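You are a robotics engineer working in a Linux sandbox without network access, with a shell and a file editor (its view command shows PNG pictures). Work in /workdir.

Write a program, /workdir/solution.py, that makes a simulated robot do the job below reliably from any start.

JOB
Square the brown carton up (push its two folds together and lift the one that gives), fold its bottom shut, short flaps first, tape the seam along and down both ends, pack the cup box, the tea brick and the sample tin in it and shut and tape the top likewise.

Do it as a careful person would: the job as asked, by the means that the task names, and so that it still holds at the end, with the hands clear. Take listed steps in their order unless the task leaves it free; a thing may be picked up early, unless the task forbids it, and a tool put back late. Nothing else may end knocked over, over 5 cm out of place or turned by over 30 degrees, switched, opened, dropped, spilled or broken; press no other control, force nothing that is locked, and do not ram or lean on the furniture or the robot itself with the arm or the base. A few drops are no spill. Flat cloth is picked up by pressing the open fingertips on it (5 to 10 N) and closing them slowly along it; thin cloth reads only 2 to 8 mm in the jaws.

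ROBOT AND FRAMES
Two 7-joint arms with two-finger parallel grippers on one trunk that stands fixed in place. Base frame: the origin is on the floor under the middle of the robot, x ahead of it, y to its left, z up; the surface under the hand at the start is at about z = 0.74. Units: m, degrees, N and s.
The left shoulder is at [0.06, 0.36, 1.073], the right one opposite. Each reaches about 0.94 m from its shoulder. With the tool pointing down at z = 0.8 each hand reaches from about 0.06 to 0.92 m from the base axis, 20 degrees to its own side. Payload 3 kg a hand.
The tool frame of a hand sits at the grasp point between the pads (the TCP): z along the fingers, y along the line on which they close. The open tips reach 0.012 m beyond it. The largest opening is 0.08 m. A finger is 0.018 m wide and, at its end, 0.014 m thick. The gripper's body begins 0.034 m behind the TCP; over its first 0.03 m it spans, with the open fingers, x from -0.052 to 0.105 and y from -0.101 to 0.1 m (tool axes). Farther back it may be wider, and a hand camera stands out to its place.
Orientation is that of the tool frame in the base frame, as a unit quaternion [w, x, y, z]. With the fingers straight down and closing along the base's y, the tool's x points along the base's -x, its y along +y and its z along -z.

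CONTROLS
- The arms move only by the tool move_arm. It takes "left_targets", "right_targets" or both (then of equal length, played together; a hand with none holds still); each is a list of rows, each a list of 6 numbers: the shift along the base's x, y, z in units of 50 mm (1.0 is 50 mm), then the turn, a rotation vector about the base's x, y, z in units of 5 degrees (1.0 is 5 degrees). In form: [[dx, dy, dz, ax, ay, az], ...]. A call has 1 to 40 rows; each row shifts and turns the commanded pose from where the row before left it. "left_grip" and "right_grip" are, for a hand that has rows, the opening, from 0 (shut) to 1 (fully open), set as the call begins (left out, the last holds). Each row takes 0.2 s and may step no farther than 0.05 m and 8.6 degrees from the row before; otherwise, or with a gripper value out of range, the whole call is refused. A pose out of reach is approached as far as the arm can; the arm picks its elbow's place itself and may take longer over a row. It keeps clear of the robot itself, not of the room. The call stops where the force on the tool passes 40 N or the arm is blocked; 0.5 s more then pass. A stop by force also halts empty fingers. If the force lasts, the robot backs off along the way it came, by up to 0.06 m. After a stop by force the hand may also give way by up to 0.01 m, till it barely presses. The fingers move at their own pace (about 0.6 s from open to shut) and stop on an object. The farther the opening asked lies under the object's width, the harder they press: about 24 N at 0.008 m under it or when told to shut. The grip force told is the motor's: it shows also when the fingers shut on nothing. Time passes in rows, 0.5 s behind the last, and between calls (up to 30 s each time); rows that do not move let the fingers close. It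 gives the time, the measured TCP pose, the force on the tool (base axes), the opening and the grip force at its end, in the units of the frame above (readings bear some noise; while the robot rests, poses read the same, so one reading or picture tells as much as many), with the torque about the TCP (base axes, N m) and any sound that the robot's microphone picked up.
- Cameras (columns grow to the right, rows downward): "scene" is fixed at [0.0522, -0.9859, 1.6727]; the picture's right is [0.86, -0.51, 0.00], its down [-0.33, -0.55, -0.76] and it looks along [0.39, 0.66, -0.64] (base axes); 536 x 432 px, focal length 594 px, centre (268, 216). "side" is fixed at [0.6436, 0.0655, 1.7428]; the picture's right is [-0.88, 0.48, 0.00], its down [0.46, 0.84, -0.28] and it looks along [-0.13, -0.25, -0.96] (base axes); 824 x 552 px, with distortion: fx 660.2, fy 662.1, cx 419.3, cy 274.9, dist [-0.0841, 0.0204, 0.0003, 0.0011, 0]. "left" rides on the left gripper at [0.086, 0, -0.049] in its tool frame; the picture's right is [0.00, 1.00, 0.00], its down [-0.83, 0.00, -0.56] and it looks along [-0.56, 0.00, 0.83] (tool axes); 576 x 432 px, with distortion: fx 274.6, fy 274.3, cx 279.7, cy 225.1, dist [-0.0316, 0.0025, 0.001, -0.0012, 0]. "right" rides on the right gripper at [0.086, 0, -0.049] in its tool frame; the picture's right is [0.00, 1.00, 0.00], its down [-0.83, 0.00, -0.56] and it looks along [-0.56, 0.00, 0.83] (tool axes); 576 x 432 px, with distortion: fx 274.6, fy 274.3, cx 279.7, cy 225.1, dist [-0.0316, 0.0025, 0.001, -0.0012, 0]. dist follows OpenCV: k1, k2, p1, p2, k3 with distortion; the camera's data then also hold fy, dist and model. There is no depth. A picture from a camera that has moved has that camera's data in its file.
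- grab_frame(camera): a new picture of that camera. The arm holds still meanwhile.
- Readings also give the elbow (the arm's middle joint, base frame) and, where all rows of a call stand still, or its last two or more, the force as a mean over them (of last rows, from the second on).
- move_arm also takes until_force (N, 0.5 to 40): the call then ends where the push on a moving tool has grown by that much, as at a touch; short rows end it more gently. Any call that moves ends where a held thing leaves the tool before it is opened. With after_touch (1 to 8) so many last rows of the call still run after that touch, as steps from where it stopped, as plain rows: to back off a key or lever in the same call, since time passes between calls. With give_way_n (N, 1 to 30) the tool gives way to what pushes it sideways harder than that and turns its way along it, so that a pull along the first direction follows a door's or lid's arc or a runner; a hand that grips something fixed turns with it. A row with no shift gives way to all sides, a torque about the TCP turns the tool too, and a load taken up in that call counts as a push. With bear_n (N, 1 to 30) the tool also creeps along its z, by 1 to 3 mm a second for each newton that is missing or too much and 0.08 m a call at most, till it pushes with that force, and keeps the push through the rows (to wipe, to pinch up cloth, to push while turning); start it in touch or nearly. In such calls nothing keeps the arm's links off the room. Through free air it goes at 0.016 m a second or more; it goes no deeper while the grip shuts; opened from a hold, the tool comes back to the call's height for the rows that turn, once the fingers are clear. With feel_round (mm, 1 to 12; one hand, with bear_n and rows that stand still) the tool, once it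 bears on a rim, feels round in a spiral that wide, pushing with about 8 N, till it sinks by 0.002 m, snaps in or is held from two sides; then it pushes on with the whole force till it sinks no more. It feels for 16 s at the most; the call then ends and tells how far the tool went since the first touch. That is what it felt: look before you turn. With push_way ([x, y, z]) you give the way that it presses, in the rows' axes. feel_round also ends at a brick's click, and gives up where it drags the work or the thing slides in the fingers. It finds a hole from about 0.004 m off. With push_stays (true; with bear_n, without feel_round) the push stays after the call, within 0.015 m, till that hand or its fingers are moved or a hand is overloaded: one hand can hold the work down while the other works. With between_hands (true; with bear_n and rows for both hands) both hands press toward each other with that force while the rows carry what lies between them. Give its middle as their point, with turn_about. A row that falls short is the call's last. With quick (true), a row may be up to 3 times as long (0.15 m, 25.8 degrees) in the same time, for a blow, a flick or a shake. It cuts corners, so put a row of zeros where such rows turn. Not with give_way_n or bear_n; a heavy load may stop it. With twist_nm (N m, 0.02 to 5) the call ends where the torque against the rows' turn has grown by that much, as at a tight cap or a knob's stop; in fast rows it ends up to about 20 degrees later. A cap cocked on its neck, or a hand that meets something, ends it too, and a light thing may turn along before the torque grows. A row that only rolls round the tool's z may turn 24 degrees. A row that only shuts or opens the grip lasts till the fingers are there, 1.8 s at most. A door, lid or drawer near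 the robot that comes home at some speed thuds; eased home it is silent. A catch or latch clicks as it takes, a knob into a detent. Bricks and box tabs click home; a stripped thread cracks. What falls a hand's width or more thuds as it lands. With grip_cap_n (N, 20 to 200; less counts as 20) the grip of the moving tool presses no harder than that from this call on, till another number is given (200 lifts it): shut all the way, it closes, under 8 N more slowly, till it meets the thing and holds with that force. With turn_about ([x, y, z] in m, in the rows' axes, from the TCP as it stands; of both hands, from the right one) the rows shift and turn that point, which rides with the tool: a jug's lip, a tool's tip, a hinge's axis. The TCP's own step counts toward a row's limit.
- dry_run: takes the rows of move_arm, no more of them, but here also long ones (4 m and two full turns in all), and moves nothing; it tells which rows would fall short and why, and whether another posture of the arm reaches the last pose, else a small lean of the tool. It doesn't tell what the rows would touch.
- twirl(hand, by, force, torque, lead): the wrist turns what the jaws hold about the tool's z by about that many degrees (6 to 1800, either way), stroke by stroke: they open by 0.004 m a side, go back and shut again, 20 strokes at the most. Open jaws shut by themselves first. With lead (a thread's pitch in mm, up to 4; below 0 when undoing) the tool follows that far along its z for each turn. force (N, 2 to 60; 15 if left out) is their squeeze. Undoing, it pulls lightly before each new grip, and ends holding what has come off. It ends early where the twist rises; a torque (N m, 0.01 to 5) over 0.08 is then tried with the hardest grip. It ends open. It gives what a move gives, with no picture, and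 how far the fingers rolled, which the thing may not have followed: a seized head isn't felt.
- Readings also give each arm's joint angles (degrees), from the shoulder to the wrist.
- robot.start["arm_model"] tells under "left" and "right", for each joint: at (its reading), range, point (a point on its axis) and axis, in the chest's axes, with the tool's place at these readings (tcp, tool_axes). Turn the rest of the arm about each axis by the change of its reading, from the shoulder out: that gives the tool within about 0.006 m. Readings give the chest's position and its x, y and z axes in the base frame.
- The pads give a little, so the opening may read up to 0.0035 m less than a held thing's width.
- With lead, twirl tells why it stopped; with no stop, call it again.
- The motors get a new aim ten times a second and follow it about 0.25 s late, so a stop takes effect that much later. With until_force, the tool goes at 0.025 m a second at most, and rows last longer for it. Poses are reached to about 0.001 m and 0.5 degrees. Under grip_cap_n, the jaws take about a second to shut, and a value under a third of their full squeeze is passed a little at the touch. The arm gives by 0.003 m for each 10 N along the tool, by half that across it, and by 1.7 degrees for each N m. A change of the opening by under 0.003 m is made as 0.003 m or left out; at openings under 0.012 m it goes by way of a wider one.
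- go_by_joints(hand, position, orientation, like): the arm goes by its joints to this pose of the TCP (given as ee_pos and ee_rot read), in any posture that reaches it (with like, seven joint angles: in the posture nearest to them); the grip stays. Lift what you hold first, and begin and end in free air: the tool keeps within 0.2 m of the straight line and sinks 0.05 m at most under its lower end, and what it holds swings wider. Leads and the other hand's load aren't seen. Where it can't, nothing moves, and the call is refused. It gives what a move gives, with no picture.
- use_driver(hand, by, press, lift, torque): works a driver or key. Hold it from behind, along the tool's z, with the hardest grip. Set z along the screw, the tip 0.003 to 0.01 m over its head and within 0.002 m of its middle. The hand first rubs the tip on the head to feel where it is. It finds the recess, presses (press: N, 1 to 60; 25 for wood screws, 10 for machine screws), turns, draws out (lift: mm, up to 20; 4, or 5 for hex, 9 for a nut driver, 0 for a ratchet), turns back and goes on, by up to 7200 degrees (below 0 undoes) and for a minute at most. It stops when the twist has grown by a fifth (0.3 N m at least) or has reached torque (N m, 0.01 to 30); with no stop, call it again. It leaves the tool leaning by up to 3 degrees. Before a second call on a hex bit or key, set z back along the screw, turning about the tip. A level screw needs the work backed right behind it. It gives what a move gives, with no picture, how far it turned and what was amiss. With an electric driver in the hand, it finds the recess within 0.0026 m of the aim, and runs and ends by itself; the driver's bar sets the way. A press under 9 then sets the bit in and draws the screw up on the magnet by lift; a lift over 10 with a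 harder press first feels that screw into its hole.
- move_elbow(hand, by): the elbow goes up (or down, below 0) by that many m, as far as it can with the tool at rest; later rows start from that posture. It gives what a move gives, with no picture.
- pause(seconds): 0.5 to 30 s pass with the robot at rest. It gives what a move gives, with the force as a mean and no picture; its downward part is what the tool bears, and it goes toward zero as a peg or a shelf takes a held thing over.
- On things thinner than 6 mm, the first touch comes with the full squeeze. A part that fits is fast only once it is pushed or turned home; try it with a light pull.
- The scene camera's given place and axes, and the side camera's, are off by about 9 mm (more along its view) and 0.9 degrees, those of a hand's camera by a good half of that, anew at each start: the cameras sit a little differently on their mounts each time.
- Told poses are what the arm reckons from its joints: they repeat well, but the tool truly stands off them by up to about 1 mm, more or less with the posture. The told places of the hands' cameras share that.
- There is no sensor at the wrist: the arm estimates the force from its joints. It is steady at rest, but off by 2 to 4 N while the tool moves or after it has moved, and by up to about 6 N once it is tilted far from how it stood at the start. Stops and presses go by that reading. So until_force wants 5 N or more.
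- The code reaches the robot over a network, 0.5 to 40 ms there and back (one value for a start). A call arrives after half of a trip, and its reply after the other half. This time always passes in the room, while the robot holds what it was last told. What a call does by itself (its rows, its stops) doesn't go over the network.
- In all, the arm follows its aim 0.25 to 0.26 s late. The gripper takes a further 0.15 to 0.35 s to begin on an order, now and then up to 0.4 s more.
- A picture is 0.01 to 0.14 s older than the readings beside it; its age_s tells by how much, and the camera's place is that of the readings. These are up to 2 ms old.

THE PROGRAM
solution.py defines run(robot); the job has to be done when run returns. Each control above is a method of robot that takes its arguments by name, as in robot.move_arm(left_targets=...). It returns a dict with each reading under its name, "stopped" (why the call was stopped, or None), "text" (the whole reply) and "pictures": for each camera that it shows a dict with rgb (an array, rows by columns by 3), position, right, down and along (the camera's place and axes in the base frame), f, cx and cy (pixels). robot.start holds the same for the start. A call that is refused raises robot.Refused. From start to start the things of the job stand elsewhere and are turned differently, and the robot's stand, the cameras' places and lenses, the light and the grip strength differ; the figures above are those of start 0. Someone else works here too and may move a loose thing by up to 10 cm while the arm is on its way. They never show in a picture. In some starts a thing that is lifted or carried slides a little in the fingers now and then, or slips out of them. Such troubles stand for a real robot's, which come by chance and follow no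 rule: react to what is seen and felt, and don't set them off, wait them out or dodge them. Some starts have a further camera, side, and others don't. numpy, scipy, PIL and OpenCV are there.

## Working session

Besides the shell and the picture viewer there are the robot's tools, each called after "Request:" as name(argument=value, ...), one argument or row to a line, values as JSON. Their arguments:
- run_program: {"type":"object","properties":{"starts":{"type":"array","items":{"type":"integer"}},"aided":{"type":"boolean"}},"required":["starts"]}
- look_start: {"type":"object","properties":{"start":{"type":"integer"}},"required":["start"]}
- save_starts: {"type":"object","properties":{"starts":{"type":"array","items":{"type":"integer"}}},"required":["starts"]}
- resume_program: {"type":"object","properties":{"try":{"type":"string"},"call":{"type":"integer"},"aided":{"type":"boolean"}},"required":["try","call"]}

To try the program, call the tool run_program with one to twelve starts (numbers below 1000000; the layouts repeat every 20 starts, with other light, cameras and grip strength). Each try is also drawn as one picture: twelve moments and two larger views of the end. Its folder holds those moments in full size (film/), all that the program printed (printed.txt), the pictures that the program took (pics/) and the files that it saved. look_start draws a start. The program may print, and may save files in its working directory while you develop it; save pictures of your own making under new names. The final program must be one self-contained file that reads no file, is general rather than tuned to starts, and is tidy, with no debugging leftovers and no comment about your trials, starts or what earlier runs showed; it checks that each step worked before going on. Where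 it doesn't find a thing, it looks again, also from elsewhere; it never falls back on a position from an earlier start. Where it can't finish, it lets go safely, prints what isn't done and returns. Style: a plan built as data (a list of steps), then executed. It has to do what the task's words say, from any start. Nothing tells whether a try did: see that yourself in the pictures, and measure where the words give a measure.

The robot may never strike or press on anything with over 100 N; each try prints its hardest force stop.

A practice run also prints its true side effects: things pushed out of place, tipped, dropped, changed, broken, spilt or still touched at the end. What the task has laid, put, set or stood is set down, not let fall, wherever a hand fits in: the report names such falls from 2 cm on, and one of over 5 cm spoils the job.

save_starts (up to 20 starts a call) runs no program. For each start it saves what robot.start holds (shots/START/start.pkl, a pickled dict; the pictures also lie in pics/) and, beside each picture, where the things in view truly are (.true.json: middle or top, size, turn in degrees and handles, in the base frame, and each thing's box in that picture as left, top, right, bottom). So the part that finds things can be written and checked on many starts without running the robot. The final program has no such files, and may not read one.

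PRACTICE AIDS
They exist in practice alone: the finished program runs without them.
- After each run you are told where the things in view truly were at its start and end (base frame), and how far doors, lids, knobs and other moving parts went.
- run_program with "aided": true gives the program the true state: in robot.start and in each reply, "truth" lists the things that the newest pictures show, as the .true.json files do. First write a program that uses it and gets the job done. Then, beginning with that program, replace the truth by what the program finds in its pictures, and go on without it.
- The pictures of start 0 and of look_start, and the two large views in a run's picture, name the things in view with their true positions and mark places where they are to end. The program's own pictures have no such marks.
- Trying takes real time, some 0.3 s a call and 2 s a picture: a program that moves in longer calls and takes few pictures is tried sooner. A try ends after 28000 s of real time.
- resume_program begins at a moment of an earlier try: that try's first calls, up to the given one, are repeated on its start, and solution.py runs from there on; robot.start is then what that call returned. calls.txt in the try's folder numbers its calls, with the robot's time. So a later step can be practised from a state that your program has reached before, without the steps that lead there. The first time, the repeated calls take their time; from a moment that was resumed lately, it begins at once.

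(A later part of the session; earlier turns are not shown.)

```bash
cd /workdir && sed -n 1180,1500p solution.py
```

```text
    """Pushes the two folds together, lifts the one that gives, and bends it past square so that it stays."""
    if not job.carton.joints and not lies_ready(job):
        lay_ready(job)
    arms, start = job.arms, job.carton
    u, last = heading(start.yaw), max((2, *start.joints))
    half = 0.098 + 0.072 * cos(last)
    blocker = leaning(-u, 6)

    def point(along, height):
        return start.place + u * along + Z * height

    def pusher(fold, lean):
        return fold - leaning(u, -lean) @ vec(-0.009, 0, 0.004), leaning(u, -lean)

    lean = np.interp(last, [row[0] for row in RISING], [row[2] for row in RISING])
    fold = point(half + 0.009, max(0.14 * sin(last), 0.016))
    arms.move({'left': [(point(-half - 0.02, 0.24), blocker), (point(-half - 0.016, 0.03), blocker)],
               'right': [pusher(point(half + 0.03, 0.24), lean), pusher(fold + Z * 0.015, lean)]}, grip=0.048)
    arms.go('left', point(-half - 0.016, 0.017), step=0.004)
    arms.go('left', point(-half - 0.016, 0.006), step=0.001, until_force=6)
    arms.go('right', *pusher(fold, lean), step=0.005)
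    rising = [row for row in RISING if row[0] > last + 4]
    squeeze = sum(row[1] for row in rising)
    if last < 10:
        if not arms.go('right', *pusher(fold - u * 0.038, 0), step=0.003, until_force=8):
            raise Failed('the fold was not felt')
        left, fold = arms.aim['left'][0], arms.aim['right'][0] - u * 0.009 - Z * 0.004
    else:
        left, fold = arms.aim['left'][0] + u * 0.01, fold - u * 0.012
    left, fold = left + u * squeeze, fold - u * squeeze
    arms.move({'left': [(left, blocker)], 'right': [pusher(fold, lean)]}, step=0.004)
    for angle, slack, lean, drop in rising:
        fold = fold + 0.14 * (u * (cos(angle) - cos(last)) + Z * (sin(angle) - sin(last))) + u * slack - Z * drop
        left, last = left - u * slack, angle
        arms.persist({'left': [(left, blocker)], 'right': [pusher(fold, lean)]}, step=0.008 if angle < 50 else 0.0025, swing=5)
    if (arms.force('right') - arms.force('left')) @ u < 7:
        raise Failed('the fold has slipped off the fingers')

    # From here on the far wall leans on the back of the left hand, which gives way step by step.
    arms.go('left', left - u * 0.008 + Z * 0.002, step=0.003)
    for k, rise in enumerate((0.003, 0.005, 0.007, 0.008, 0.008, 0.007), 1):
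        arms.persist({'left': [(left - u * (0.008 + 0.0066 * k) + Z * 0.004, blocker)],
                      'right': [pusher(fold + Z * rise - u * 0.012 * k, 40)]}, step=0.004)

    # Pressed onto the table, the carton needs no left hand to be dragged past square.
    pressing = dict(bear_n=18, push_way=[0, 0, -1], push_stays=True)
    arms.move({'right': [arms.aim['right']] * 8}, **pressing)
    arms.move({'left': [(left - u * 0.09 + Z * 0.04, blocker), (left - u * 0.2 + Z * 0.3, blocker)]})
    for k in range(2, 9):
        arms.shift('right', -u * 0.012, step=0.003, **pressing)
        if arms.pose('right')[0][2] < TABLE + 0.135 - 0.005 * k:
            raise Failed('the carton has sprung back')
    arms.wait(10)
    arms.shift('right', u * 0.075 + Z * 0.04, step=0.006, slack=0.02)
    arms.shift('right', u * 0.02 + Z * 0.08, slack=0.02)
    expect_carton(job, point(0.123 - half, 0), start.yaw)


def is_square(job):
    see_carton(job, flat_carton(), *(lying_tube(angle) for angle in (25, 55, 87)))
    return bool(job.carton.joints) and job.carton.joints[0] > 78


def roll(job, way, half, heights, grasp, lean=42, yaw=0):
    """Clamps the carton between the hands and gives it a quarter turn, its top away from the robot or toward it.

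    `half` is half its width, `heights` its middle's before and after, `grasp` the point held (ahead, up)."""
    arms, start, goal = job.arms, job.carton, job.layout.work
    wrist = turn(Y, -12 if way > 0 else 78) @ Z

    def pose(side, gap, angle=0, lift=0.0):
        share = angle / 90
        spin = turn(Z, wrap(start.yaw - yaw) * (1 - share)) @ turn(Y, way * angle)
        middle = start.place + (goal - start.place) * share
        middle[2] += heights[0] * cos(angle) + heights[1] * sin(angle) + lift
        return (middle + spin @ vec(grasp[0], side * (half + 0.014 + gap), grasp[1]),
                spin @ tool(-(Y * side * sin(lean) + wrist * cos(lean)), Y * side))

    arms.both(pose, [(0.07, 0, 0.17), (0.03, 0, 0.05), (0.02, 0)], grip=0.04)
    arms.both(pose, [(-0.004, 0)], step=0.005)
    arms.both(pose, [(-0.004, angle, 0.012) for angle in range(0, 91, 6)])
    arms.both(pose, [(-0.004, 90, -0.001)], step=0.004)
    arms.both(pose, [(0.02, 90)], step=0.01)
    arms.both(pose, [(0.05, 90, 0.16)])
    expect_carton(job, goal, yaw)


def flap_poses(job, out, reach, hinge):
    """Poses for hands at two opposite flaps, the left one's toward `out`, from (inward, up, lean) at the hinge."""
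    def pose(side, inward, up, lean):
        return job.carton.place + out * side * (reach - inward) + Z * (hinge + up), leaning(out * side, lean)
    return pose


def fold_short_bottom(job):
    """Folds the short flaps from both sides, far past level, so that they come to rest level."""
    arms = job.arms
    pose = flap_poses(job, -heading(job.carton.yaw), LENGTH / 2, HIGH - 0.004)
    arms.both(pose, [(-0.04, 0.13, 55), (-0.03, 0.055, 55)], grip=0.032)
    arms.both(pose, [(-0.01, 0.055, 55), (0.005, 0.052, 55), (0.018, 0.042, 55), (0.022, 0.03, 55),
                     (0.02, 0.018, 50)], step=0.008)
    arms.both(pose, [(0.016, 0.006, 42), (0.009, -0.004, 29)], step=0.004)
    arms.wait(12)
    arms.both(pose, [(0.01, 0.04, 40), (-0.03, 0.15, 30)])


def slide(job, goal, toward, reach, hinge):
    """Takes the box by the upright flap that stands `toward` this side of it and slides it, straight, to the goal."""
    arms, start = job.arms, job.carton

    def pose(share, lift):
        out = start.yaw * (1 - share) + toward
        flap = start.place + (goal - start.place) * share + heading(out) * reach
        return flap + Z * (hinge + 0.053 + lift), leaning(heading(out + 90), 0)

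    arms.move({'right': [pose(0, 0.08), pose(0, 0)]}, grip=0.032)
    arms.grasp('right', 'carton', CARD)
    arms.move({'right': [pose(share, 0.002) for share in np.linspace(0, 1, 13)] + [pose(1, 0)]})
    arms.let_go(0.028)
    arms.go('right', *pose(1, 0.08))
    expect_carton(job, goal, 0)


def swing_round(job):
    """Slides the box round by its near long flap, so that its seam points away from the robot."""
    slide(job, job.layout.work, -90, WIDTH / 2, HIGH)


def have_open_box_at(job, spot):
    for _ in range(3):
        if np.linalg.norm(job.carton.place - spot) < 0.02 and abs(job.carton.yaw) < 10:
            return
        slide(job, spot, 180, LENGTH / 2, LOW - 0.004)
        see_carton(job, job.carton)
    raise Failed('the box does not follow the hand')


def recentre(job):
    have_open_box_at(job, job.layout.work)


def fold_long(job, hinge, start):
    """Folds both long flaps down from the angle `start` at which they stand, and holds them a while."""
    arms = job.arms
    pose = flap_poses(job, heading(job.carton.yaw + 90), WIDTH / 2, hinge)

    def behind(angle):
        radius = 0.045 - 0.003 * max(angle, 0) / 90
        return (radius * sin(angle) - 0.017 * cos(angle), radius * cos(angle) + 0.017 * sin(angle),
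                np.interp(angle, (-45, 15), (62, 45)))

    if start < 0:
        arms.both(pose, [(-0.12, 0.16, 55), (-0.095, 0.014, 62)], grip=0.032)
    else:
        arms.both(pose, [(-0.05, 0.12, 45), (-0.03, 0.05, 45)], grip=0.032)
    arms.both(pose, [behind(angle) for angle in range(start, 31, 15)], step=0.008)
    arms.both(pose, [behind(angle) for angle in (45, 60, 75, 85, 90)], step=0.008)
    arms.wait(12)
    arms.both(pose, [(0.02, 0.07, 45)], step=0.01)
    arms.both(pose, [(-0.05, 0.16, 35)])


def twist(job, spot, yaw, height, width=OUTER[1]):
    """Clamps the box by its left and right walls and sets it at one of the layout's spots, turned to `yaw`."""
    arms, start, goal = job.arms, job.carton, getattr(job.layout, spot)

    def pose(side, gap, share=0.0, lift=0.0):
        out = heading(start.yaw + (yaw - start.yaw) * share + 90 * side)
        middle = start.place + (goal - start.place) * share + Z * (height - 0.03 + lift)
        return middle + out * (width / 2 + 0.013 + gap), leaning(out, 22)

    arms.both(pose, [(0.05, 0, 0.17), (0.025, 0, 0.06), (0.02, 0)], grip=0.056)
    arms.both(pose, [(-0.004, 0)], step=0.005)
    arms.both(pose, [(-0.004, share, 0.004) for share in np.linspace(0, 1, 8)] + [(-0.004, 1)], step=0.02)
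    arms.both(pose, [(0.02, 1)], step=0.01)
    arms.both(pose, [(0.04, 1, 0.17)])
    expect_carton(job, goal, yaw)


def turn_round(job, height):
    """Turns the box so that its ends change places: first by its long walls, then by its ends."""
    for width in OUTER[::-1]:
        twist(job, 'work', 45, height, width)
        expect_carton(job, job.carton.place, -45)
    see_carton(job, job.carton)


def splay(job):
    """Bends the long top flaps outward, to make room for the hand."""
    arms = job.arms
    pose = flap_poses(job, heading(job.carton.yaw + 90), WIDTH / 2, LOW)
    arms.both(pose, [(-0.03, 0.18, 25), (0.026, 0.11, 25)], grip=0.032)
    arms.both(pose, [(0.026, 0.053, 25)], step=0.02)
    arms.both(pose, [(-0.02, 0.053, 25), (-0.04, 0.042, 25), (-0.05, 0.025, 25), (-0.05, 0.008, 25)], step=0.005)
    arms.wait(6)
    arms.both(pose, [(-0.05, 0.09, 25), (-0.08, 0.18, 25)])


def fold_short_top(job):
    """Folds the short flaps with one hand at the far end and one at the near end, far past level."""
    arms = job.arms
    out = heading(job.carton.yaw) * (1 if job.carton.y > 0 else -1)
    pose = flap_poses(job, out, LENGTH / 2, LOW - 0.004)

    def aside(side, up):
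        place, rot = pose(side, -0.04, up, 12)
        return place + Y * side * 0.17, rot

    arms.both(aside, [(0.25,)], grip=0.032)
    arms.both(pose, [(-0.03, 0.17, 12), (-0.028, 0.056, 12)])
    arms.both(pose, [(0, 0.056, 12), (0.018, 0.052, 12), (0.03, 0.038, 12), (0.034, 0.016, 12)], step=0.008)
    arms.both(pose, [(0.03, 0, 12), (0.026, -0.011, 12), (0.024, -0.014, 12)], step=0.004)
    arms.wait(12)
    arms.both(pose, [(0.025, 0.04, 12), (-0.02, 0.17, 12)])
    arms.both(aside, [(0.25,)])


# -------------------------------------------------------------------------------------- taping

TAPING_YAW = 27                     # the seam points past the right shoulder, so that the arm can follow it
GUN_GRIP = vec(-0.187, 0.034, 0)
HAND_ON_GUN = turn(Y, 15) @ leaning(-X, 0)


def hand_for_gun(roller, rot):
    return roller + rot @ GUN_GRIP, rot @ HAND_ON_GUN


def tipped_gun(thing, share, lift=0.0):
    """The hand's pose as it turns the gun up about its nose, which stays on the table and bears half of it.

    Lifted flat, the gun would swivel between the pads."""
    rot = turn(Z, thing.yaw) @ turn(Y, 25 * share ** 0.7) @ turn(X, 65 * share)
    lowest = ((np.vstack(gun().parts(whole=True)) - Z * (TABLE + GUN_MIDDLE)) @ rot.T)[:, 2].min()
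    return hand_for_gun(thing.place + Z * (lift - lowest), rot)


def by_handle_end(thing, twirl, angle=0, lift=0.0, lean=0):
    """The hand's pose at the end of the gun's handle, when that is raised about the nose by `angle`."""
    end = turn(Z, thing.yaw) @ turn(Y, angle) @ vec(-0.281, 0.034 * cos(thing.roll), 0)
    height = (GUN_MIDDLE + 0.004) * cos(angle) + 0.013 * sin(angle) + lift
    return thing.place + end + Z * height, leaning(-heading(thing.yaw), lean - 15 * (twirl % 360 == 0)) @ turn(Z, twirl)


def overreach(pose):
    """By how much the right wrist would be too near to its shoulder or too far from it."""
    distance = np.linalg.norm(pose[0] - 0.21 * pose[1][:, 2] - shoulder('right'))
    return abs(distance - np.clip(distance, 0.335, 0.77))


def awkwardness(job, pose):
    """How badly the right hand fits into this pose, for want of room, of reach or of turn in its wrist."""
    twisted = max(abs(wrist_roll('right', *pose) + 45) - 150, 0)
    return 1000 * (job.table.clash(*pose, job.others('tape gun')) + overreach(pose)) + twisted


def reach_down(job, place, rot, opening):
    """Lowers the right hand to that pose, feeling its way among the things around."""
    job.arms.go('right', at_height(place, 1.02), rot, grip=opening)
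    job.arms.relax('right')
    job.arms.feel_to('right', place, rot, 'the hand has no room at the tape gun')


def drag_gun(job, thing, way):
    """Drags the gun by the fingertips on its reel. Dragged sideways, it tips over from its edge."""
    arms, reel = job.arms, thing.parts()[0]
    top = at_height(reel.mean(axis=0), reel[:, 2].max() + 0.012)
    rot = min((leaning(heading(thing.yaw + angle), 0) for angle in (90, -90, 60, -60, 120, -120, 180, 0, 30, -30, 150, -150)),
              key=lambda rot: awkwardness(job, (top, rot)) + awkwardness(job, (top + way, rot)))
    reach_down(job, top + Z * 0.014, rot, 0.02)
    arms.shift('right', -Z * 0.024, step=0.002, until_force=8)
    touch = arms.aim['right'][0]
    arms.move({'right': [(touch - Z * 0.004, rot), (touch + way - Z * (0.007 if thing.roll % 180 else 0.004), rot)]}, step=0.008)


def by_reel(thing, twirl, angle=0):
    """The hand's pose at the top of the upright gun's reel, when that leans to its left by `angle`."""
    reel, lean = thing.parts()[0], turn(heading(thing.yaw), -angle)
    top = at_height(reel.mean(axis=0), reel[:, 2].max() - 0.012)
    foot = at_height(top, TABLE) + heading(thing.yaw + 90) * 0.025 * np.sign(angle)
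    return foot + lean @ (top - foot), lean @ leaning(heading(thing.yaw + twirl), 0)


def lean_gun_over(job, thing, twirl, side):
    """Takes the upright gun by its reel and leans it to that side till it goes over by itself."""
    arms = job.arms
    reach_down(job, *by_reel(thing, twirl), 0.08)
    arms.grip('right', 0)
    arms.move({'right': [by_reel(thing, twirl, side * angle) for angle in range(0, 41, 5)]}, step=0.01)
    arms.grip('right', 0.08)
    arms.shift('right', -arms.aim['right'][1][:, 2] * 0.06, step=0.008)


def tip_gun_over(job, thing):
    """Tips the gun from its edge to a side that has room, by choice right side up; or else draws it into the open."""
    upright = thing.roll > 0        # on its roller, which skids when the reel is dragged sideways

    def trouble(side, twirl):
        landing = cover(rectangles([((-0.2, 0), (0.03 * side, 0.15 * side))], thing.place, thing.yaw))
        hand = max(awkwardness(job, by_reel(thing, twirl, side * angle)) for angle in (0, 40))
        return crowding(job, 'tape gun', landing) + 20 * hand * upright

    side, twirl = min(itertools.product((1, -1), (180, 0)), key=lambda way: trouble(*way) - 60 * (way[0] * thing.roll > 0))
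    along, home = heading(thing.yaw), job.gun_rest.place - thing.place
    if trouble(side, twirl) >= 200:
        drag_gun(job, thing, along * np.copysign(0.12, home @ along))
    elif upright:
        lean_gun_over(job, thing, twirl, side)
    else:
        drag_gun(job, thing, heading(thing.yaw + 90 * side) * 0.08)


def carry_gun_home(job, thing, twirl, goal):
    """Stands the gun on its nose by the end of its handle, carries it hanging and lays it down right side up."""
    arms = job.arms
    lying, laid = partial(by_handle_end, thing, twirl), partial(by_handle_end, goal, twirl + thing.roll)
    reach_down(job, *lying(), 0.048)
    arms.grip('right', 0, force=20)         # so lightly that it swivels between the pads
    arms.wait(1)
    arms.move({'right': [lying(angle) for angle in range(0, 81, 8)] + [lying(90, 0.03)]}, step=0.025, slack=0.04)
    arms.go('right', *laid(90, 0.03), step=0.025, slack=0.04)
```

```bash
cd /workdir && sed -n 1500,1792p solution.py
```

```text
    arms.go('right', *laid(90, 0.03), step=0.025, slack=0.04)
    arms.move({'right': [laid(78, 0.02, 20)] + [laid(angle, 0, angle / 4) for angle in range(75, 0, -6)]}, step=0.02)
    arms.grip('right', 0.048)


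def lay_gun_right(job, thing):
    """Brings the lying gun a step nearer to its place: into the open, or from there home."""
    rest = job.gun_rest
    ways = [(twirl, rest.moved(rest.place + X * ahead, rest.yaw - askew))
            for twirl in (0, 180) for ahead in (0, 0.03, 0.06) for askew in (0, 15)]

    def handling(there, twirl):
        return awkwardness(job, by_handle_end(there, twirl)) + 1000 * overreach(by_handle_end(there, twirl, 90, 0.03))

    laying = [handling(goal, twirl + thing.roll) + crowding(job, 'tape gun', ground_plans([goal])) / 3 for twirl, goal in ways]

    def costs(there):
        return [cost + handling(there, twirl) for cost, (twirl, _) in zip(laying, ways)]

    def trouble(there):
        room = crowding(job, 'tape gun', ground_plans([there]) & near(there.place, 0.2) | near(there.place, 0.09))
        return min(costs(there)) + room / 10 + 60 * np.linalg.norm(there.place - thing.place)

    best = min((thing.moved(thing.place + shift, thing.yaw) for shift in block(*[np.linspace(-0.15, 0.15, 7)] * 2, (0,))),
               key=trouble)
    if trouble(best) < trouble(thing) - 3:
        drag_gun(job, thing, best.place - thing.place)
    else:
        carry_gun_home(job, thing, *ways[np.argmin(costs(thing))])


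def recover_gun(job):
    """Looks for the gun and, wherever and however it lies, gets it right side up at its place."""
    rest = job.gun_rest
    for _ in range(6):
        see_carton(job, job.carton)
        search(job, 'tape gun', [fallen_gun(roll) for roll in (0, 180, 90, -90)])
        job.arms.relax('right')
        thing = job.things['tape gun']
        if (thing.roll == 0 and np.linalg.norm(thing.place - rest.place) < 0.12 and abs(wrap(thing.yaw - rest.yaw)) < 30
                and awkwardness(job, tipped_gun(thing, 0)) < awkwardness(job, tipped_gun(rest, 0)) + 5):
            job.things['tape gun'] = rest.moved(thing.place, thing.yaw)
            return
        thing.quality = 0
        job.arms.shift('left', Y * 0.15)
        (tip_gun_over if thing.roll % 180 else lay_gun_right)(job, thing)
        job.arms.shift('right', Z * 0.25)
    raise Failed('the tape gun could not be laid right')


def tidy_gun(job):
    """Gets the gun back to its place if it has slipped out of the fingers."""
    if job.things['tape gun'].quality == 0:
        recover_gun(job)


def take_gun(job):
    arms = job.arms
    thing = see_thing(job, 'tape gun', 'right', recover_gun, lambda thing: tipped_gun(thing, 0, 0.06))
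    arms.go('right', *tipped_gun(thing, 0, 0.06), grip=0.048)
    arms.feel_to('right', *tipped_gun(thing, 0), 'the tape gun is not where it was seen')
    arms.grasp('right', 'tape gun', 0.022)
    arms.move({'right': [tipped_gun(thing, share, 0.001) for share in np.linspace(0, 1, 16) ** 1.4]})
    arms.go('right', *tipped_gun(thing, 1.35, 0.05), step=0.02)


def handle_width(view):
    """How wide the held gun's handle seems to the hand's camera. It narrows as it slides out of the fingers."""
    face = np.dstack(np.meshgrid(np.linspace(-0.26, -0.215, 15), np.arange(0.019, 0.049, 0.0002), 0.0145))
    red, _ = view.sample(view.colour('red'), view.from_hand((face - GUN_GRIP) @ HAND_ON_GUN))
    return np.percentile((red > 0.5).sum(axis=0), 30) * 0.0002


def put_gun_back(job):
    arms, rest = job.arms, job.gun_rest
    arms.move({'right': [tipped_gun(rest, 1.35, 0.12), tipped_gun(rest, 1, 0.04)]}, step=0.03)
    arms.move({'right': [tipped_gun(rest, share, 0.03) for share in np.linspace(1, 0, 12) ** 1.4]})
    arms.go('right', *tipped_gun(rest, 0, -0.004), step=0.003, until_force=8)
    arms.let_go(0.026)
    arms.shift('right', Z * 0.2)
    job.things['tape gun'] = replace(rest)


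def tape(job, height):
    """Rolls tape up the far end, along the seam and down the near end, while the left hand holds the flaps down."""
    tidy_gun(job)
    if job.bare_halves == ['far']:          # a weak grip presses the roller harder on the near end
        job.bare_halves = []
        turn_round(job, height)
    if np.linalg.norm(job.carton.place - job.layout.taping) > 0.02 or abs(wrap(job.carton.yaw - TAPING_YAW)) > 6:
        twist(job, 'taping', TAPING_YAW, height)
        see_carton(job, job.carton)
    take_gun(job)
    arms, yaw = job.arms, job.carton.yaw
    u, w = heading(yaw), heading(yaw + 90)

    def point(along, up, across=0.0):
        return job.carton.place + u * along + w * across + Z * (height + 0.002 + up)

    def gun_at(along, up, pitch, across=0.0):
        return hand_for_gun(point(along, up, across), turn(Z, yaw) @ turn(Y, pitch) @ turn(X, 90))

    def roller():
        place, rot = arms.pose('right')
        offset = place - rot @ HAND_ON_GUN.T @ GUN_GRIP - point(0, 0)
        return offset @ u, offset[2]

    def steer(*waypoints, step=0.006):
        arms.move({'right': [gun_at(*waypoint) for waypoint in waypoints]}, step=step)

    def press(force, way, rise=0.0, rows=14):
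        """Presses with that force, over and above what the arm reads in free air, and then rolls up or down."""
        place, rot = arms.aim['right']
        arms.move({'right': [(place, rot)] * rows + [(place + Z * rise, rot)]}, step=0.005,
                  bear_n=float(np.clip(force - idle @ way, 1, 30)), push_way=way.tolist())

    steer((0.1, 0.12, 40, -0.22), step=0.04)
    arms.move({'left': [(point(-0.065, up), leaning(u, 0)) for up in (0.16, 0.075)]}, grip=0.076)
    arms.go('left', point(-0.065, 0.035), step=0.01)
    arms.go('left', point(-0.065, 0.0065), step=0.006, grip=0.048)
    steer((0.14, 0.08, 90), (0.135, 0.04, 90), step=0.03)
    if not 0.0182 < handle_width(job.look('right')) < 0.023:
        raise Failed('the tape gun has shifted in the fingers')
    steer((0.129, -0.05, 80), step=0.03)
    idle = arms.force('right')
    steer((0.12, -0.06, 80), (0.114, -0.06, 80))
    press(8, -u, 0.075)
    along, _ = roller()
    steer((along, 0.036, 84), (0.09, 0.036, 90))
    press(11, -Z, rows=20)
    slid = roller()[1] - 0.0112

    def on_top(along, pitch):
        give = 0.0017 + 0.004 * cos(pitch) ** 2
        return along - slid * cos(pitch), 0.011 + slid * sin(pitch) - give, pitch

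    steer(on_top(0.1, 90), on_top(0.083, 90))
    arms.move({'left': [(point(*stop), leaning(u, 0)) for stop in ((-0.065, 0.06), (-0.03, 0.15, 0.2), (0.07, 0.17, 0.2))]})
    steer(*(on_top(*stop) for stop in ((0.068, 77), (0.053, 65), (0.035, 53), (0.015, 42), (-0.025, 35),
                                       (-0.065, 28), (-0.098, 22))))
    arms.go('left', point(0.07, 0.06), grip=0.068)
    free = arms.force('left')
    arms.go('left', point(0.07, 0.003), step=0.01)
    if (arms.force('left') - free) @ Z < 6:
        raise Failed('the box is not under the left hand')
    low = 20 if arms.reply['right_grip_force'] > 22 else 5       # the flatter the gun, the less it pries the fingers open
    steer(on_top(-0.112, low), (-0.12 - slid, 0.002, low), (-0.12 - slid, -0.004, low))
    press(7, u, slid * sin(low) - 0.056)
    along, up = roller()
    steer((along - 0.004, up - 0.01, low + 5), (along - 0.006, up - 0.02, 35), (along - 0.012, up - 0.02, 42),
          (-0.15, -0.078, 42))
    steer((-0.15, 0.05, 45), step=0.04)
    steer((-0.1, 0.12, 40, -0.25), step=0.04)
    arms.go('left', point(0.07, 0.17))
    put_gun_back(job)


def tape_contrast(view, top, yaw, runs):
    """How much yellower the box is on its middle line than beside it, so far from its top's middle and on down its end."""
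    run, across = np.meshgrid(runs, (-0.012, -0.006, 0.006, 0.012, -0.05, -0.04, 0.04, 0.05))
    points = np.dstack([np.minimum(run, OUTER[0] / 2), across, -np.maximum(run - OUTER[0] / 2, 0)])
    yellow, _ = view.sample(view.tint @ np.float32((1, -1)), points @ turn(Z, yaw).T + top)
    return yellow[:4].mean(axis=0) - np.median(yellow[4:], axis=0)


def is_taped(job, height):
    """Looks at the box from beyond its two ends: tape has to lie along the seam and down both of them."""
    see_carton(job, box(*OUTER, height, long=90), job.carton)
    top, end = job.carton.place + Z * (height + 0.002), OUTER[0] / 2

    def pose(side):
        out = heading(job.carton.yaw + 40) * side
        return aim_camera(top + out * 0.29 + Z * 0.19, top, -out)

    job.arms.both(pose, [()], slack=0.05)
    runs = np.arange(0.003, end + 0.075, 0.006)
    job.bare_halves = []
    for hand, half in zip(HANDS, ('far', 'near')):
        contrast = tape_contrast(job.look(hand), top, job.carton.yaw + 90 - 90 * SIDE[hand], runs)
        if contrast[runs < end - 0.01].min() < 0.2 or contrast[np.abs(runs - end - 0.02) < 0.013].min() < 0.04:
            job.bare_halves.append(half)
    if not job.bare_halves:
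        job.things['carton'] = box(*OUTER, height + 0.002).moved(job.carton.place, job.carton.yaw)
    return not job.bare_halves
# ------------------------------------------------------------------------------------- the plan


@dataclass
class Step:
    text: str
    action: callable
    check: callable = None          # looks whether it worked; without one, the action has looked itself
    tries: int = 3


def looks(yaw, *size, **flaps):
    return partial(carton_is, shape=box(*size, **flaps), yaw=yaw)


def packing(name, colour, way):
    return Step(f'pack the {name}', partial(pack, name=name, way=way),
                partial(is_packed, name=name, colour=colour), tries=12)


def taping(face, height):
    return Step(f'tape the {face}', partial(tape, height=height), partial(is_taped, height=height), tries=7)


PLAN = [
    Step('survey the table', survey),
    Step('make room for the carton', park_goods, room_is_made, tries=9),
    Step('lay the flat carton ready', lay_ready),
    Step('square the carton up', square_up, is_square, tries=5),
    Step('stand it bottom up',
         partial(roll, way=1, half=OUTER[0] / 2, heights=(0.0735, 0.1255), grasp=(-0.015, 0.04), lean=45, yaw=-90),
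         looks(-90, *OUTER, HIGH, short=0, long=0)),
    Step('fold the short bottom flaps', fold_short_bottom, looks(-90, *OUTER, HIGH, long=0)),
    Step('turn its seam away from the robot', swing_round, looks(0, *OUTER, HIGH, long=0)),
    Step('fold the long bottom flaps', partial(fold_long, hinge=HIGH, start=0), looks(0, *OUTER, HIGH, long=52)),
    Step('set it for taping the bottom', partial(twist, spot='taping', yaw=TAPING_YAW, height=HIGH),
         looks(TAPING_YAW, *OUTER, HIGH, long=52)),
    taping('bottom', HIGH),
    Step('have the tape gun out of the way', tidy_gun, tries=5),
    Step('set it straight', partial(twist, spot='work', yaw=0, height=HIGH), looks(0, *OUTER, HIGH + 0.002)),
    Step('roll it onto its end', partial(roll, way=-1, half=OUTER[1] / 2, heights=(0.092, 0.104), grasp=(-0.005, 0.048)),
         looks(0, HIGH + 0.002, OUTER[1], OUTER[0])),
    Step('roll it upright', partial(roll, way=-1, half=OUTER[1] / 2, heights=(0.104, 0.092), grasp=(-0.012, 0.035)),
         looks(0, *OUTER, LOW, short=0, long=0)),
    Step('open its top wide', splay, looks(0, *OUTER, LOW, short=0, long=-56)),
    packing('cup box', 'blue', [(0.019, 0.875, 180, 0), (0.034, 0.872, 180, 0), (0.034, 0.816, 180, 0)]),
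    packing('tea brick', 'lit cream', [(0, 0.875, 140, 0), (0, 0.872, 90, 0), (0, 0.822, 90, 0)]),
    packing('sample tin', 'green', [(-0.046, 0.878, 0, 15), (-0.063, 0.875, 0, 24), (-0.063, 0.853, 0, 24),
                                    (-0.068, 0.84, 0, 15), (-0.068, 0.823, 0, 15)]),
    Step('have the box at its place', recentre),
    Step('fold the short top flaps', fold_short_top, goods_are_covered),
    Step('fold the long top flaps', partial(fold_long, hinge=LOW, start=-60), looks(0, *OUTER, LOW, long=48)),
    Step('set it for taping the top', partial(twist, spot='taping', yaw=TAPING_YAW, height=LOW),
         looks(TAPING_YAW, *OUTER, LOW, long=48)),
    taping('top', LOW),
    Step('have the tape gun at its place', tidy_gun),
]


def withdraw(job):
    """Lifts the hands clear, puts back what one of them holds, and opens them."""
    arms = job.arms
    if arms.load and arms.load[1] == 'carton':
        arms.load = None
    for hand in HANDS:
        with suppress(Failed):
            if not arms.load:
                arms.grip(hand, min(arms.opening(hand) + 0.012, 0.08))
            arms.go(hand, at_height(arms.aim[hand][0], np.clip(arms.aim[hand][0][2] + 0.12, 1.0, 1.2)), step=0.025)
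        if arms.reply[hand + '_joint angles'][5] < 0:       # the wrist has flipped over
            arms.relax(hand)
    name = arms.load and arms.load[1]
    with suppress(Failed):
        if name == 'tape gun':
            put_gun_back(job)
        elif name:
            set_down(job, name, job.things[name])


def carry_out(job, step):
    """Tries the step till it is seen to have worked. Tells whether it has."""
    troubles = Failed, ValueError, job.arms.robot.Refused       # a ValueError comes from a picture that shows too little
    for _ in range(step.tries):
        try:
            step.action(job)
            if step.check is None:
                return True
        except troubles as trouble:
            print(f'{step.text}: {trouble}')
            if isinstance(trouble, Slipped):
                job.things[trouble.name].quality = 0
            withdraw(job)
        try:
            if step.check is not None and step.check(job):
                return True
        except troubles as trouble:
            print(f'{step.text}: {trouble}')
            break
    return False


def run(robot):
    job = Job(Arms(robot))
    for index, step in enumerate(PLAN):
        if not carry_out(job, step):
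            withdraw(job)
            print('Not done:', '; '.join(left.text for left in PLAN[index:]))
            return
    print('All steps are done.')
```

```bash
cd /workdir && ls src && cat mk.sh && tail -c 100 src/$(ls src | tail -2 | head -1) | cat -A | tail -4
```

```text
a_geom.py
b_arms.py
c_view.py
d_find.py
e_layout.py
f_steps.py
g_main.py
#!/bin/bash
cd /workdir; cat "$@" > solution.py; python3 -m py_compile solution.py
 box(*OUTER, height + 0.002).moved(job.carton.place, job.carton.yaw)$
    return not job.bare_halves$
```

```bash
cd /workdir && printf '\n\n' >> src/f_steps.py && ./mk.sh src/*.py && grep -n -B3 -A3 -- '- the plan' solution.py && grep -n -i -E 'truth|debug|open\(|pickle|imwrite|start [0-9]' solution.py; cp solution.py cand_103.py; cp -r src src_bak_103
```

```text
1683-    return not job.bare_halves
1684-
1685-
1686:# ------------------------------------------------------------------------------------- the plan
1687-
1688-
1689-@dataclass
```

Request:
run_program(
  starts=[130,131,132,133,134,135,136,137,138,139],
)

```text
start 130: the program ran to its end; ended at 789 s after 385 calls; force stops 1, the hardest at 40 N; side effects: cup box was let fall 4 cm into its place; picture: runs/103_start130/film.png
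truly, at the start (base frame, m): brown carton middle [0.517, -0.262, 0.742], turned -91.0 degrees; cup box middle [0.328, 0.006, 0.762], turned -3.0 degrees; brown carton inside top [0.468, -0.261, 0.813], turned -91.0 degrees; tea brick middle [0.51, 0.041, 0.753], turned -78.0 degrees; sample tin middle [0.609, -0.065, 0.762], turned 31.0 degrees; brown carton back wall middle [0.515, -0.402, 0.751], turned to 178.0 degrees (shut 90.0, open 0.0); brown carton right wall middle [0.515, -0.432, 0.744], turned to 2.0 degrees (shut 90.0, open 0.0); brown carton back bottom flap middle [0.424, -0.401, 0.751], turned to 0.0 degrees (shut 90.0, open 0.0); brown carton back top flap middle [0.607, -0.403, 0.751], turned to 0.0 degrees (shut 90.0, open 0.0); brown carton right bottom flap middle [0.428, -0.431, 0.744], turned to -0.0 degrees (shut 90.0, open 0.0); brown carton right top flap middle [0.602, -0.433, 0.744], turned to -0.0 degrees (shut 90.0, open 0.0); small caddy middle [0.473, 0.215, 0.765], turned 90.0 degrees; brown carton left wall middle [0.518, -0.232, 0.748], turned to 2.0 degrees (shut 90.0, open 0.0); brown carton front bottom flap middle [0.426, -0.261, 0.742], turned to 0.0 degrees (shut 90.0, open 0.0); brown carton left bottom flap middle [0.43, -0.231, 0.748], turned to 0.0 degrees (shut 90.0, open 0.0); brown carton front top flap middle [0.609, -0.263, 0.742], turned to 0.0 degrees (shut 90.0, open 0.0)
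truly, at the end (base frame, m): brown carton middle [0.523, -0.095, 0.797], turned -153.0 degrees; cup box middle [0.519, -0.021, 0.769], turned 26.0 degrees; tea brick middle [0.481, -0.034, 0.801], turned -63.0 degrees; sample tin middle [0.433, -0.06, 0.769], turned 42.0 degrees; brown carton right top flap middle [0.428, -0.061, 0.849], turned to 90.0 degrees (shut 90.0, open 0.0); brown carton left top flap middle [0.547, -0.003, 0.849], turned to 90.0 degrees (shut 90.0, open 0.0); brown carton front top flap middle [0.507, -0.063, 0.853], turned to 90.3 degrees (shut 90.0, open 0.0); brown carton back top flap middle [0.469, -0.001, 0.853], turned to 90.3 degrees (shut 90.0, open 0.0); brown carton right wall middle [0.397, -0.078, 0.797], turned to 87.8 degrees (shut 90.0, open 0.0); brown carton left wall middle [0.579, 0.014, 0.797], turned to 87.8 degrees (shut 90.0, open 0.0); brown carton back wall middle [0.453, 0.031, 0.797], turned to 92.2 degrees (shut 90.0, open 0.0); small caddy middle [0.473, 0.215, 0.765], turned 90.0 degrees; celadon strainer middle [0.555, 0.245, 0.752], turned 90.0 degrees; leaflet middle [0.804, 0.18, 0.873], turned -90.0 degrees; brown carton left bottom flap middle [0.547, -0.003, 0.745], turned to 89.7 degrees (shut 90.0, open 0.0); bamboo scoop middle [0.623, 0.29, 0.747], turned -90.0 degrees
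truly, parts that move: brown carton back wall turns from 90 (shut) to 0 (open) degrees: 178 at the start, 45 to 178 on the way, 92.2 at the end; brown carton right wall turns from 90 (shut) to 0 (open) degrees: 2 at the start, 2 to 135 on the way, 87.8 at the end; brown carton back bottom flap turns from 90 (shut) to 0 (open) degrees: 0 at the start, -0.4 to 90.4 on the way, 90 at the end; brown carton back top flap turns from 90 (shut) to 0 (open) degrees: 0 at the start, -97.1 to 90.3 on the way, 90.3 at the end; brown carton right bottom flap turns from 90 (shut) to 0 (open) degrees: -0 at the start, -0 to 149.8 on the way, 89.7 at the end; brown carton right top flap turns from 90 (shut) to 0 (open) degrees: -0 at the start, -3.8 to 143 on the way, 90 at the end; brown carton left wall turns from 90 (shut) to 0 (open) degrees: 2 at the start, 2 to 135 on the way, 87.8 at the end; brown carton front bottom flap turns from 90 (shut) to 0 (open) degrees: 0 at the start, 0 to 90.3 on the way, 90 at the end
pack the cup box: the cup box lies too close to the box
All steps are done.

start 131: the program ran to its end; ended at 717 s after 344 calls; force stops 1, the hardest at 40 N; side effects: cup box was let fall 3 cm into its place; sample tin was let fall 4 cm into its place; picture: runs/103_start131/film.png
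truly, at the start (base frame, m): brown carton middle [0.501, -0.207, 0.742], turned -127.0 degrees; cup box middle [0.354, 0.072, 0.762], turned 87.0 degrees; brown carton inside top [0.461, -0.177, 0.813], turned -127.0 degrees; tea brick middle [0.503, -0.024, 0.753], turned 109.0 degrees; sample tin middle [0.626, -0.018, 0.762], turned 88.0 degrees; brown carton back top flap middle [0.489, -0.373, 0.751], turned to 0.0 degrees (shut 90.0, open 0.0); brown carton right top flap middle [0.468, -0.395, 0.744], turned to -0.0 degrees (shut 90.0, open 0.0); red tape gun middle [0.465, -0.579, 0.769], turned 11.0 degrees; brown carton back wall middle [0.417, -0.318, 0.751], turned to 178.0 degrees (shut 90.0, open 0.0); brown carton right wall middle [0.398, -0.343, 0.744], turned to 2.0 degrees (shut 90.0, open 0.0); leaflet middle [0.762, -0.331, 0.873], turned -88.0 degrees; brown carton front top flap middle [0.574, -0.262, 0.742], turned to 0.0 degrees (shut 90.0, open 0.0); small caddy middle [0.473, 0.215, 0.765], turned 90.0 degrees; brown carton left top flap middle [0.589, -0.235, 0.748], turned to 0.0 degrees (shut 90.0, open 0.0); clay lid rest middle [0.32, 0.225, 0.753], turned 90.0 degrees; brown carton left bottom flap middle [0.449, -0.13, 0.748], turned to 0.0 degrees (shut 90.0, open 0.0)
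truly, at the end (base frame, m): brown carton middle [0.5, -0.095, 0.797], turned -153.0 degrees; cup box middle [0.493, -0.019, 0.769], turned -152.0 degrees; brown carton inside top [0.467, -0.031, 0.748], turned -153.0 degrees; tea brick middle [0.457, -0.035, 0.801], turned 118.0 degrees; sample tin middle [0.407, -0.062, 0.769], turned 27.0 degrees; brown carton right top flap middle [0.405, -0.061, 0.849], turned to 90.0 degrees (shut 90.0, open 0.0); brown carton left top flap middle [0.524, -0.003, 0.849], turned to 90.0 degrees (shut 90.0, open 0.0); brown carton front top flap middle [0.483, -0.063, 0.853], turned to 90.3 degrees (shut 90.0, open 0.0); brown carton back top flap middle [0.446, -0.001, 0.853], turned to 90.3 degrees (shut 90.0, open 0.0); brown carton right wall middle [0.374, -0.079, 0.797], turned to 87.8 degrees (shut 90.0, open 0.0); brown carton left wall middle [0.555, 0.014, 0.797], turned to 87.8 degrees (shut 90.0, open 0.0); brown carton back wall middle [0.43, 0.031, 0.797], turned to 92.2 degrees (shut 90.0, open 0.0); small caddy middle [0.473, 0.215, 0.765], turned 90.0 degrees; celadon strainer middle [0.555, 0.245, 0.752], turned 90.0 degrees; caddy stopper middle [0.473, 0.29, 0.751], turned 90.0 degrees; brown carton left bottom flap middle [0.524, -0.003, 0.745], turned to 89.7 degrees (shut 90.0, open 0.0)
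truly, parts that move: brown carton back top flap turns from 90 (shut) to 0 (open) degrees: 0 at the start, -96.2 to 90.3 on the way, 90.3 at the end; brown carton right top flap turns from 90 (shut) to 0 (open) degrees: -0 at the start, -4.2 to 143.5 on the way, 90 at the end; brown carton back wall turns from 90 (shut) to 0 (open) degrees: 178 at the start, 45 to 178 on the way, 92.2 at the end; brown carton right wall turns from 90 (shut) to 0 (open) degrees: 2 at the start, 2 to 135 on the way, 87.8 at the end; brown carton front top flap turns from 90 (shut) to 0 (open) degrees: 0 at the start, -98.9 to 90.3 on the way, 90.3 at the end; brown carton left top flap turns from 90 (shut) to 0 (open) degrees: 0 at the start, -1.6 to 144.3 on the way, 90 at the end; brown carton left bottom flap turns from 90 (shut) to 0 (open) degrees: 0 at the start, 0 to 149.7 on the way, 89.7 at the end; brown carton back bottom flap turns from 90 (shut) to 0 (open) degrees: 0 at the start, -1.3 to 90.4 on the way, 90 at the end
All steps are done.

start 132: the program ran to its end; ended at 759 s after 365 calls; force stops 0; side effects: cup box was let fall 4 cm into its place; sample tin was let fall 2 cm into its place; picture: runs/103_start132/film.png
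truly, at the start (base frame, m): cup box middle [0.399, 0.124, 0.762], turned 77.0 degrees; brown carton inside top [0.49, -0.172, 0.813], turned 12.0 degrees; tea brick middle [0.494, 0.164, 0.753], turned -94.0 degrees; sample tin middle [0.687, 0.106, 0.762], turned -46.0 degrees; red tape gun middle [0.536, -0.42, 0.769], turned 24.0 degrees; leaflet middle [0.854, 0.33, 0.873], turned -90.0 degrees; brown carton back bottom flap middle [0.635, -0.184, 0.751], turned to 0.0 degrees (shut 90.0, open 0.0); brown carton front bottom flap middle [0.499, -0.213, 0.742], turned to 0.0 degrees (shut 90.0, open 0.0); brown carton left bottom flap middle [0.468, -0.216, 0.748], turned to 0.0 degrees (shut 90.0, open 0.0); brown carton back top flap middle [0.598, -0.006, 0.751], turned to 0.0 degrees (shut 90.0, open 0.0); brown carton right top flap middle [0.628, -0.003, 0.744], turned to -0.0 degrees (shut 90.0, open 0.0); leaflet middle [0.84, -0.181, 0.873], turned -91.0 degrees; small caddy middle [0.523, 0.365, 0.765], turned 90.0 degrees; celadon strainer middle [0.605, 0.395, 0.752], turned 90.0 degrees; brown carton back wall middle [0.616, -0.095, 0.751], turned to 178.0 degrees (shut 90.0, open 0.0); brown carton left wall middle [0.45, -0.13, 0.748], turned to 2.0 degrees (shut 90.0, open 0.0)
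truly, at the end (base frame, m): brown carton middle [0.523, -0.096, 0.797], turned -153.0 degrees; cup box middle [0.518, -0.02, 0.769], turned -153.0 degrees; brown carton inside top [0.491, -0.032, 0.748], turned -153.0 degrees; tea brick middle [0.48, -0.036, 0.801], turned -63.0 degrees; sample tin middle [0.43, -0.06, 0.769], turned -79.0 degrees; brown carton right top flap middle [0.429, -0.062, 0.849], turned to 90.0 degrees (shut 90.0, open 0.0); brown carton left top flap middle [0.548, -0.005, 0.849], turned to 90.0 degrees (shut 90.0, open 0.0); brown carton front top flap middle [0.507, -0.065, 0.853], turned to 90.3 degrees (shut 90.0, open 0.0); brown carton back top flap middle [0.47, -0.003, 0.853], turned to 90.3 degrees (shut 90.0, open 0.0); brown carton right wall middle [0.398, -0.079, 0.797], turned to 87.6 degrees (shut 90.0, open 0.0); brown carton left wall middle [0.58, 0.012, 0.797], turned to 87.6 degrees (shut 90.0, open 0.0); brown carton back wall middle [0.454, 0.029, 0.797], turned to 92.4 degrees (shut 90.0, open 0.0); brown carton left bottom flap middle [0.548, -0.005, 0.745], turned to 89.7 degrees (shut 90.0, open 0.0); brown carton front bottom flap middle [0.507, -0.065, 0.742], turned to 90.0 degrees (shut 90.0, open 0.0); brown carton back bottom flap middle [0.47, -0.003, 0.742], turned to 90.0 degrees (shut 90.0, open 0.0); small caddy middle [0.523, 0.365, 0.765], turned 90.0 degrees
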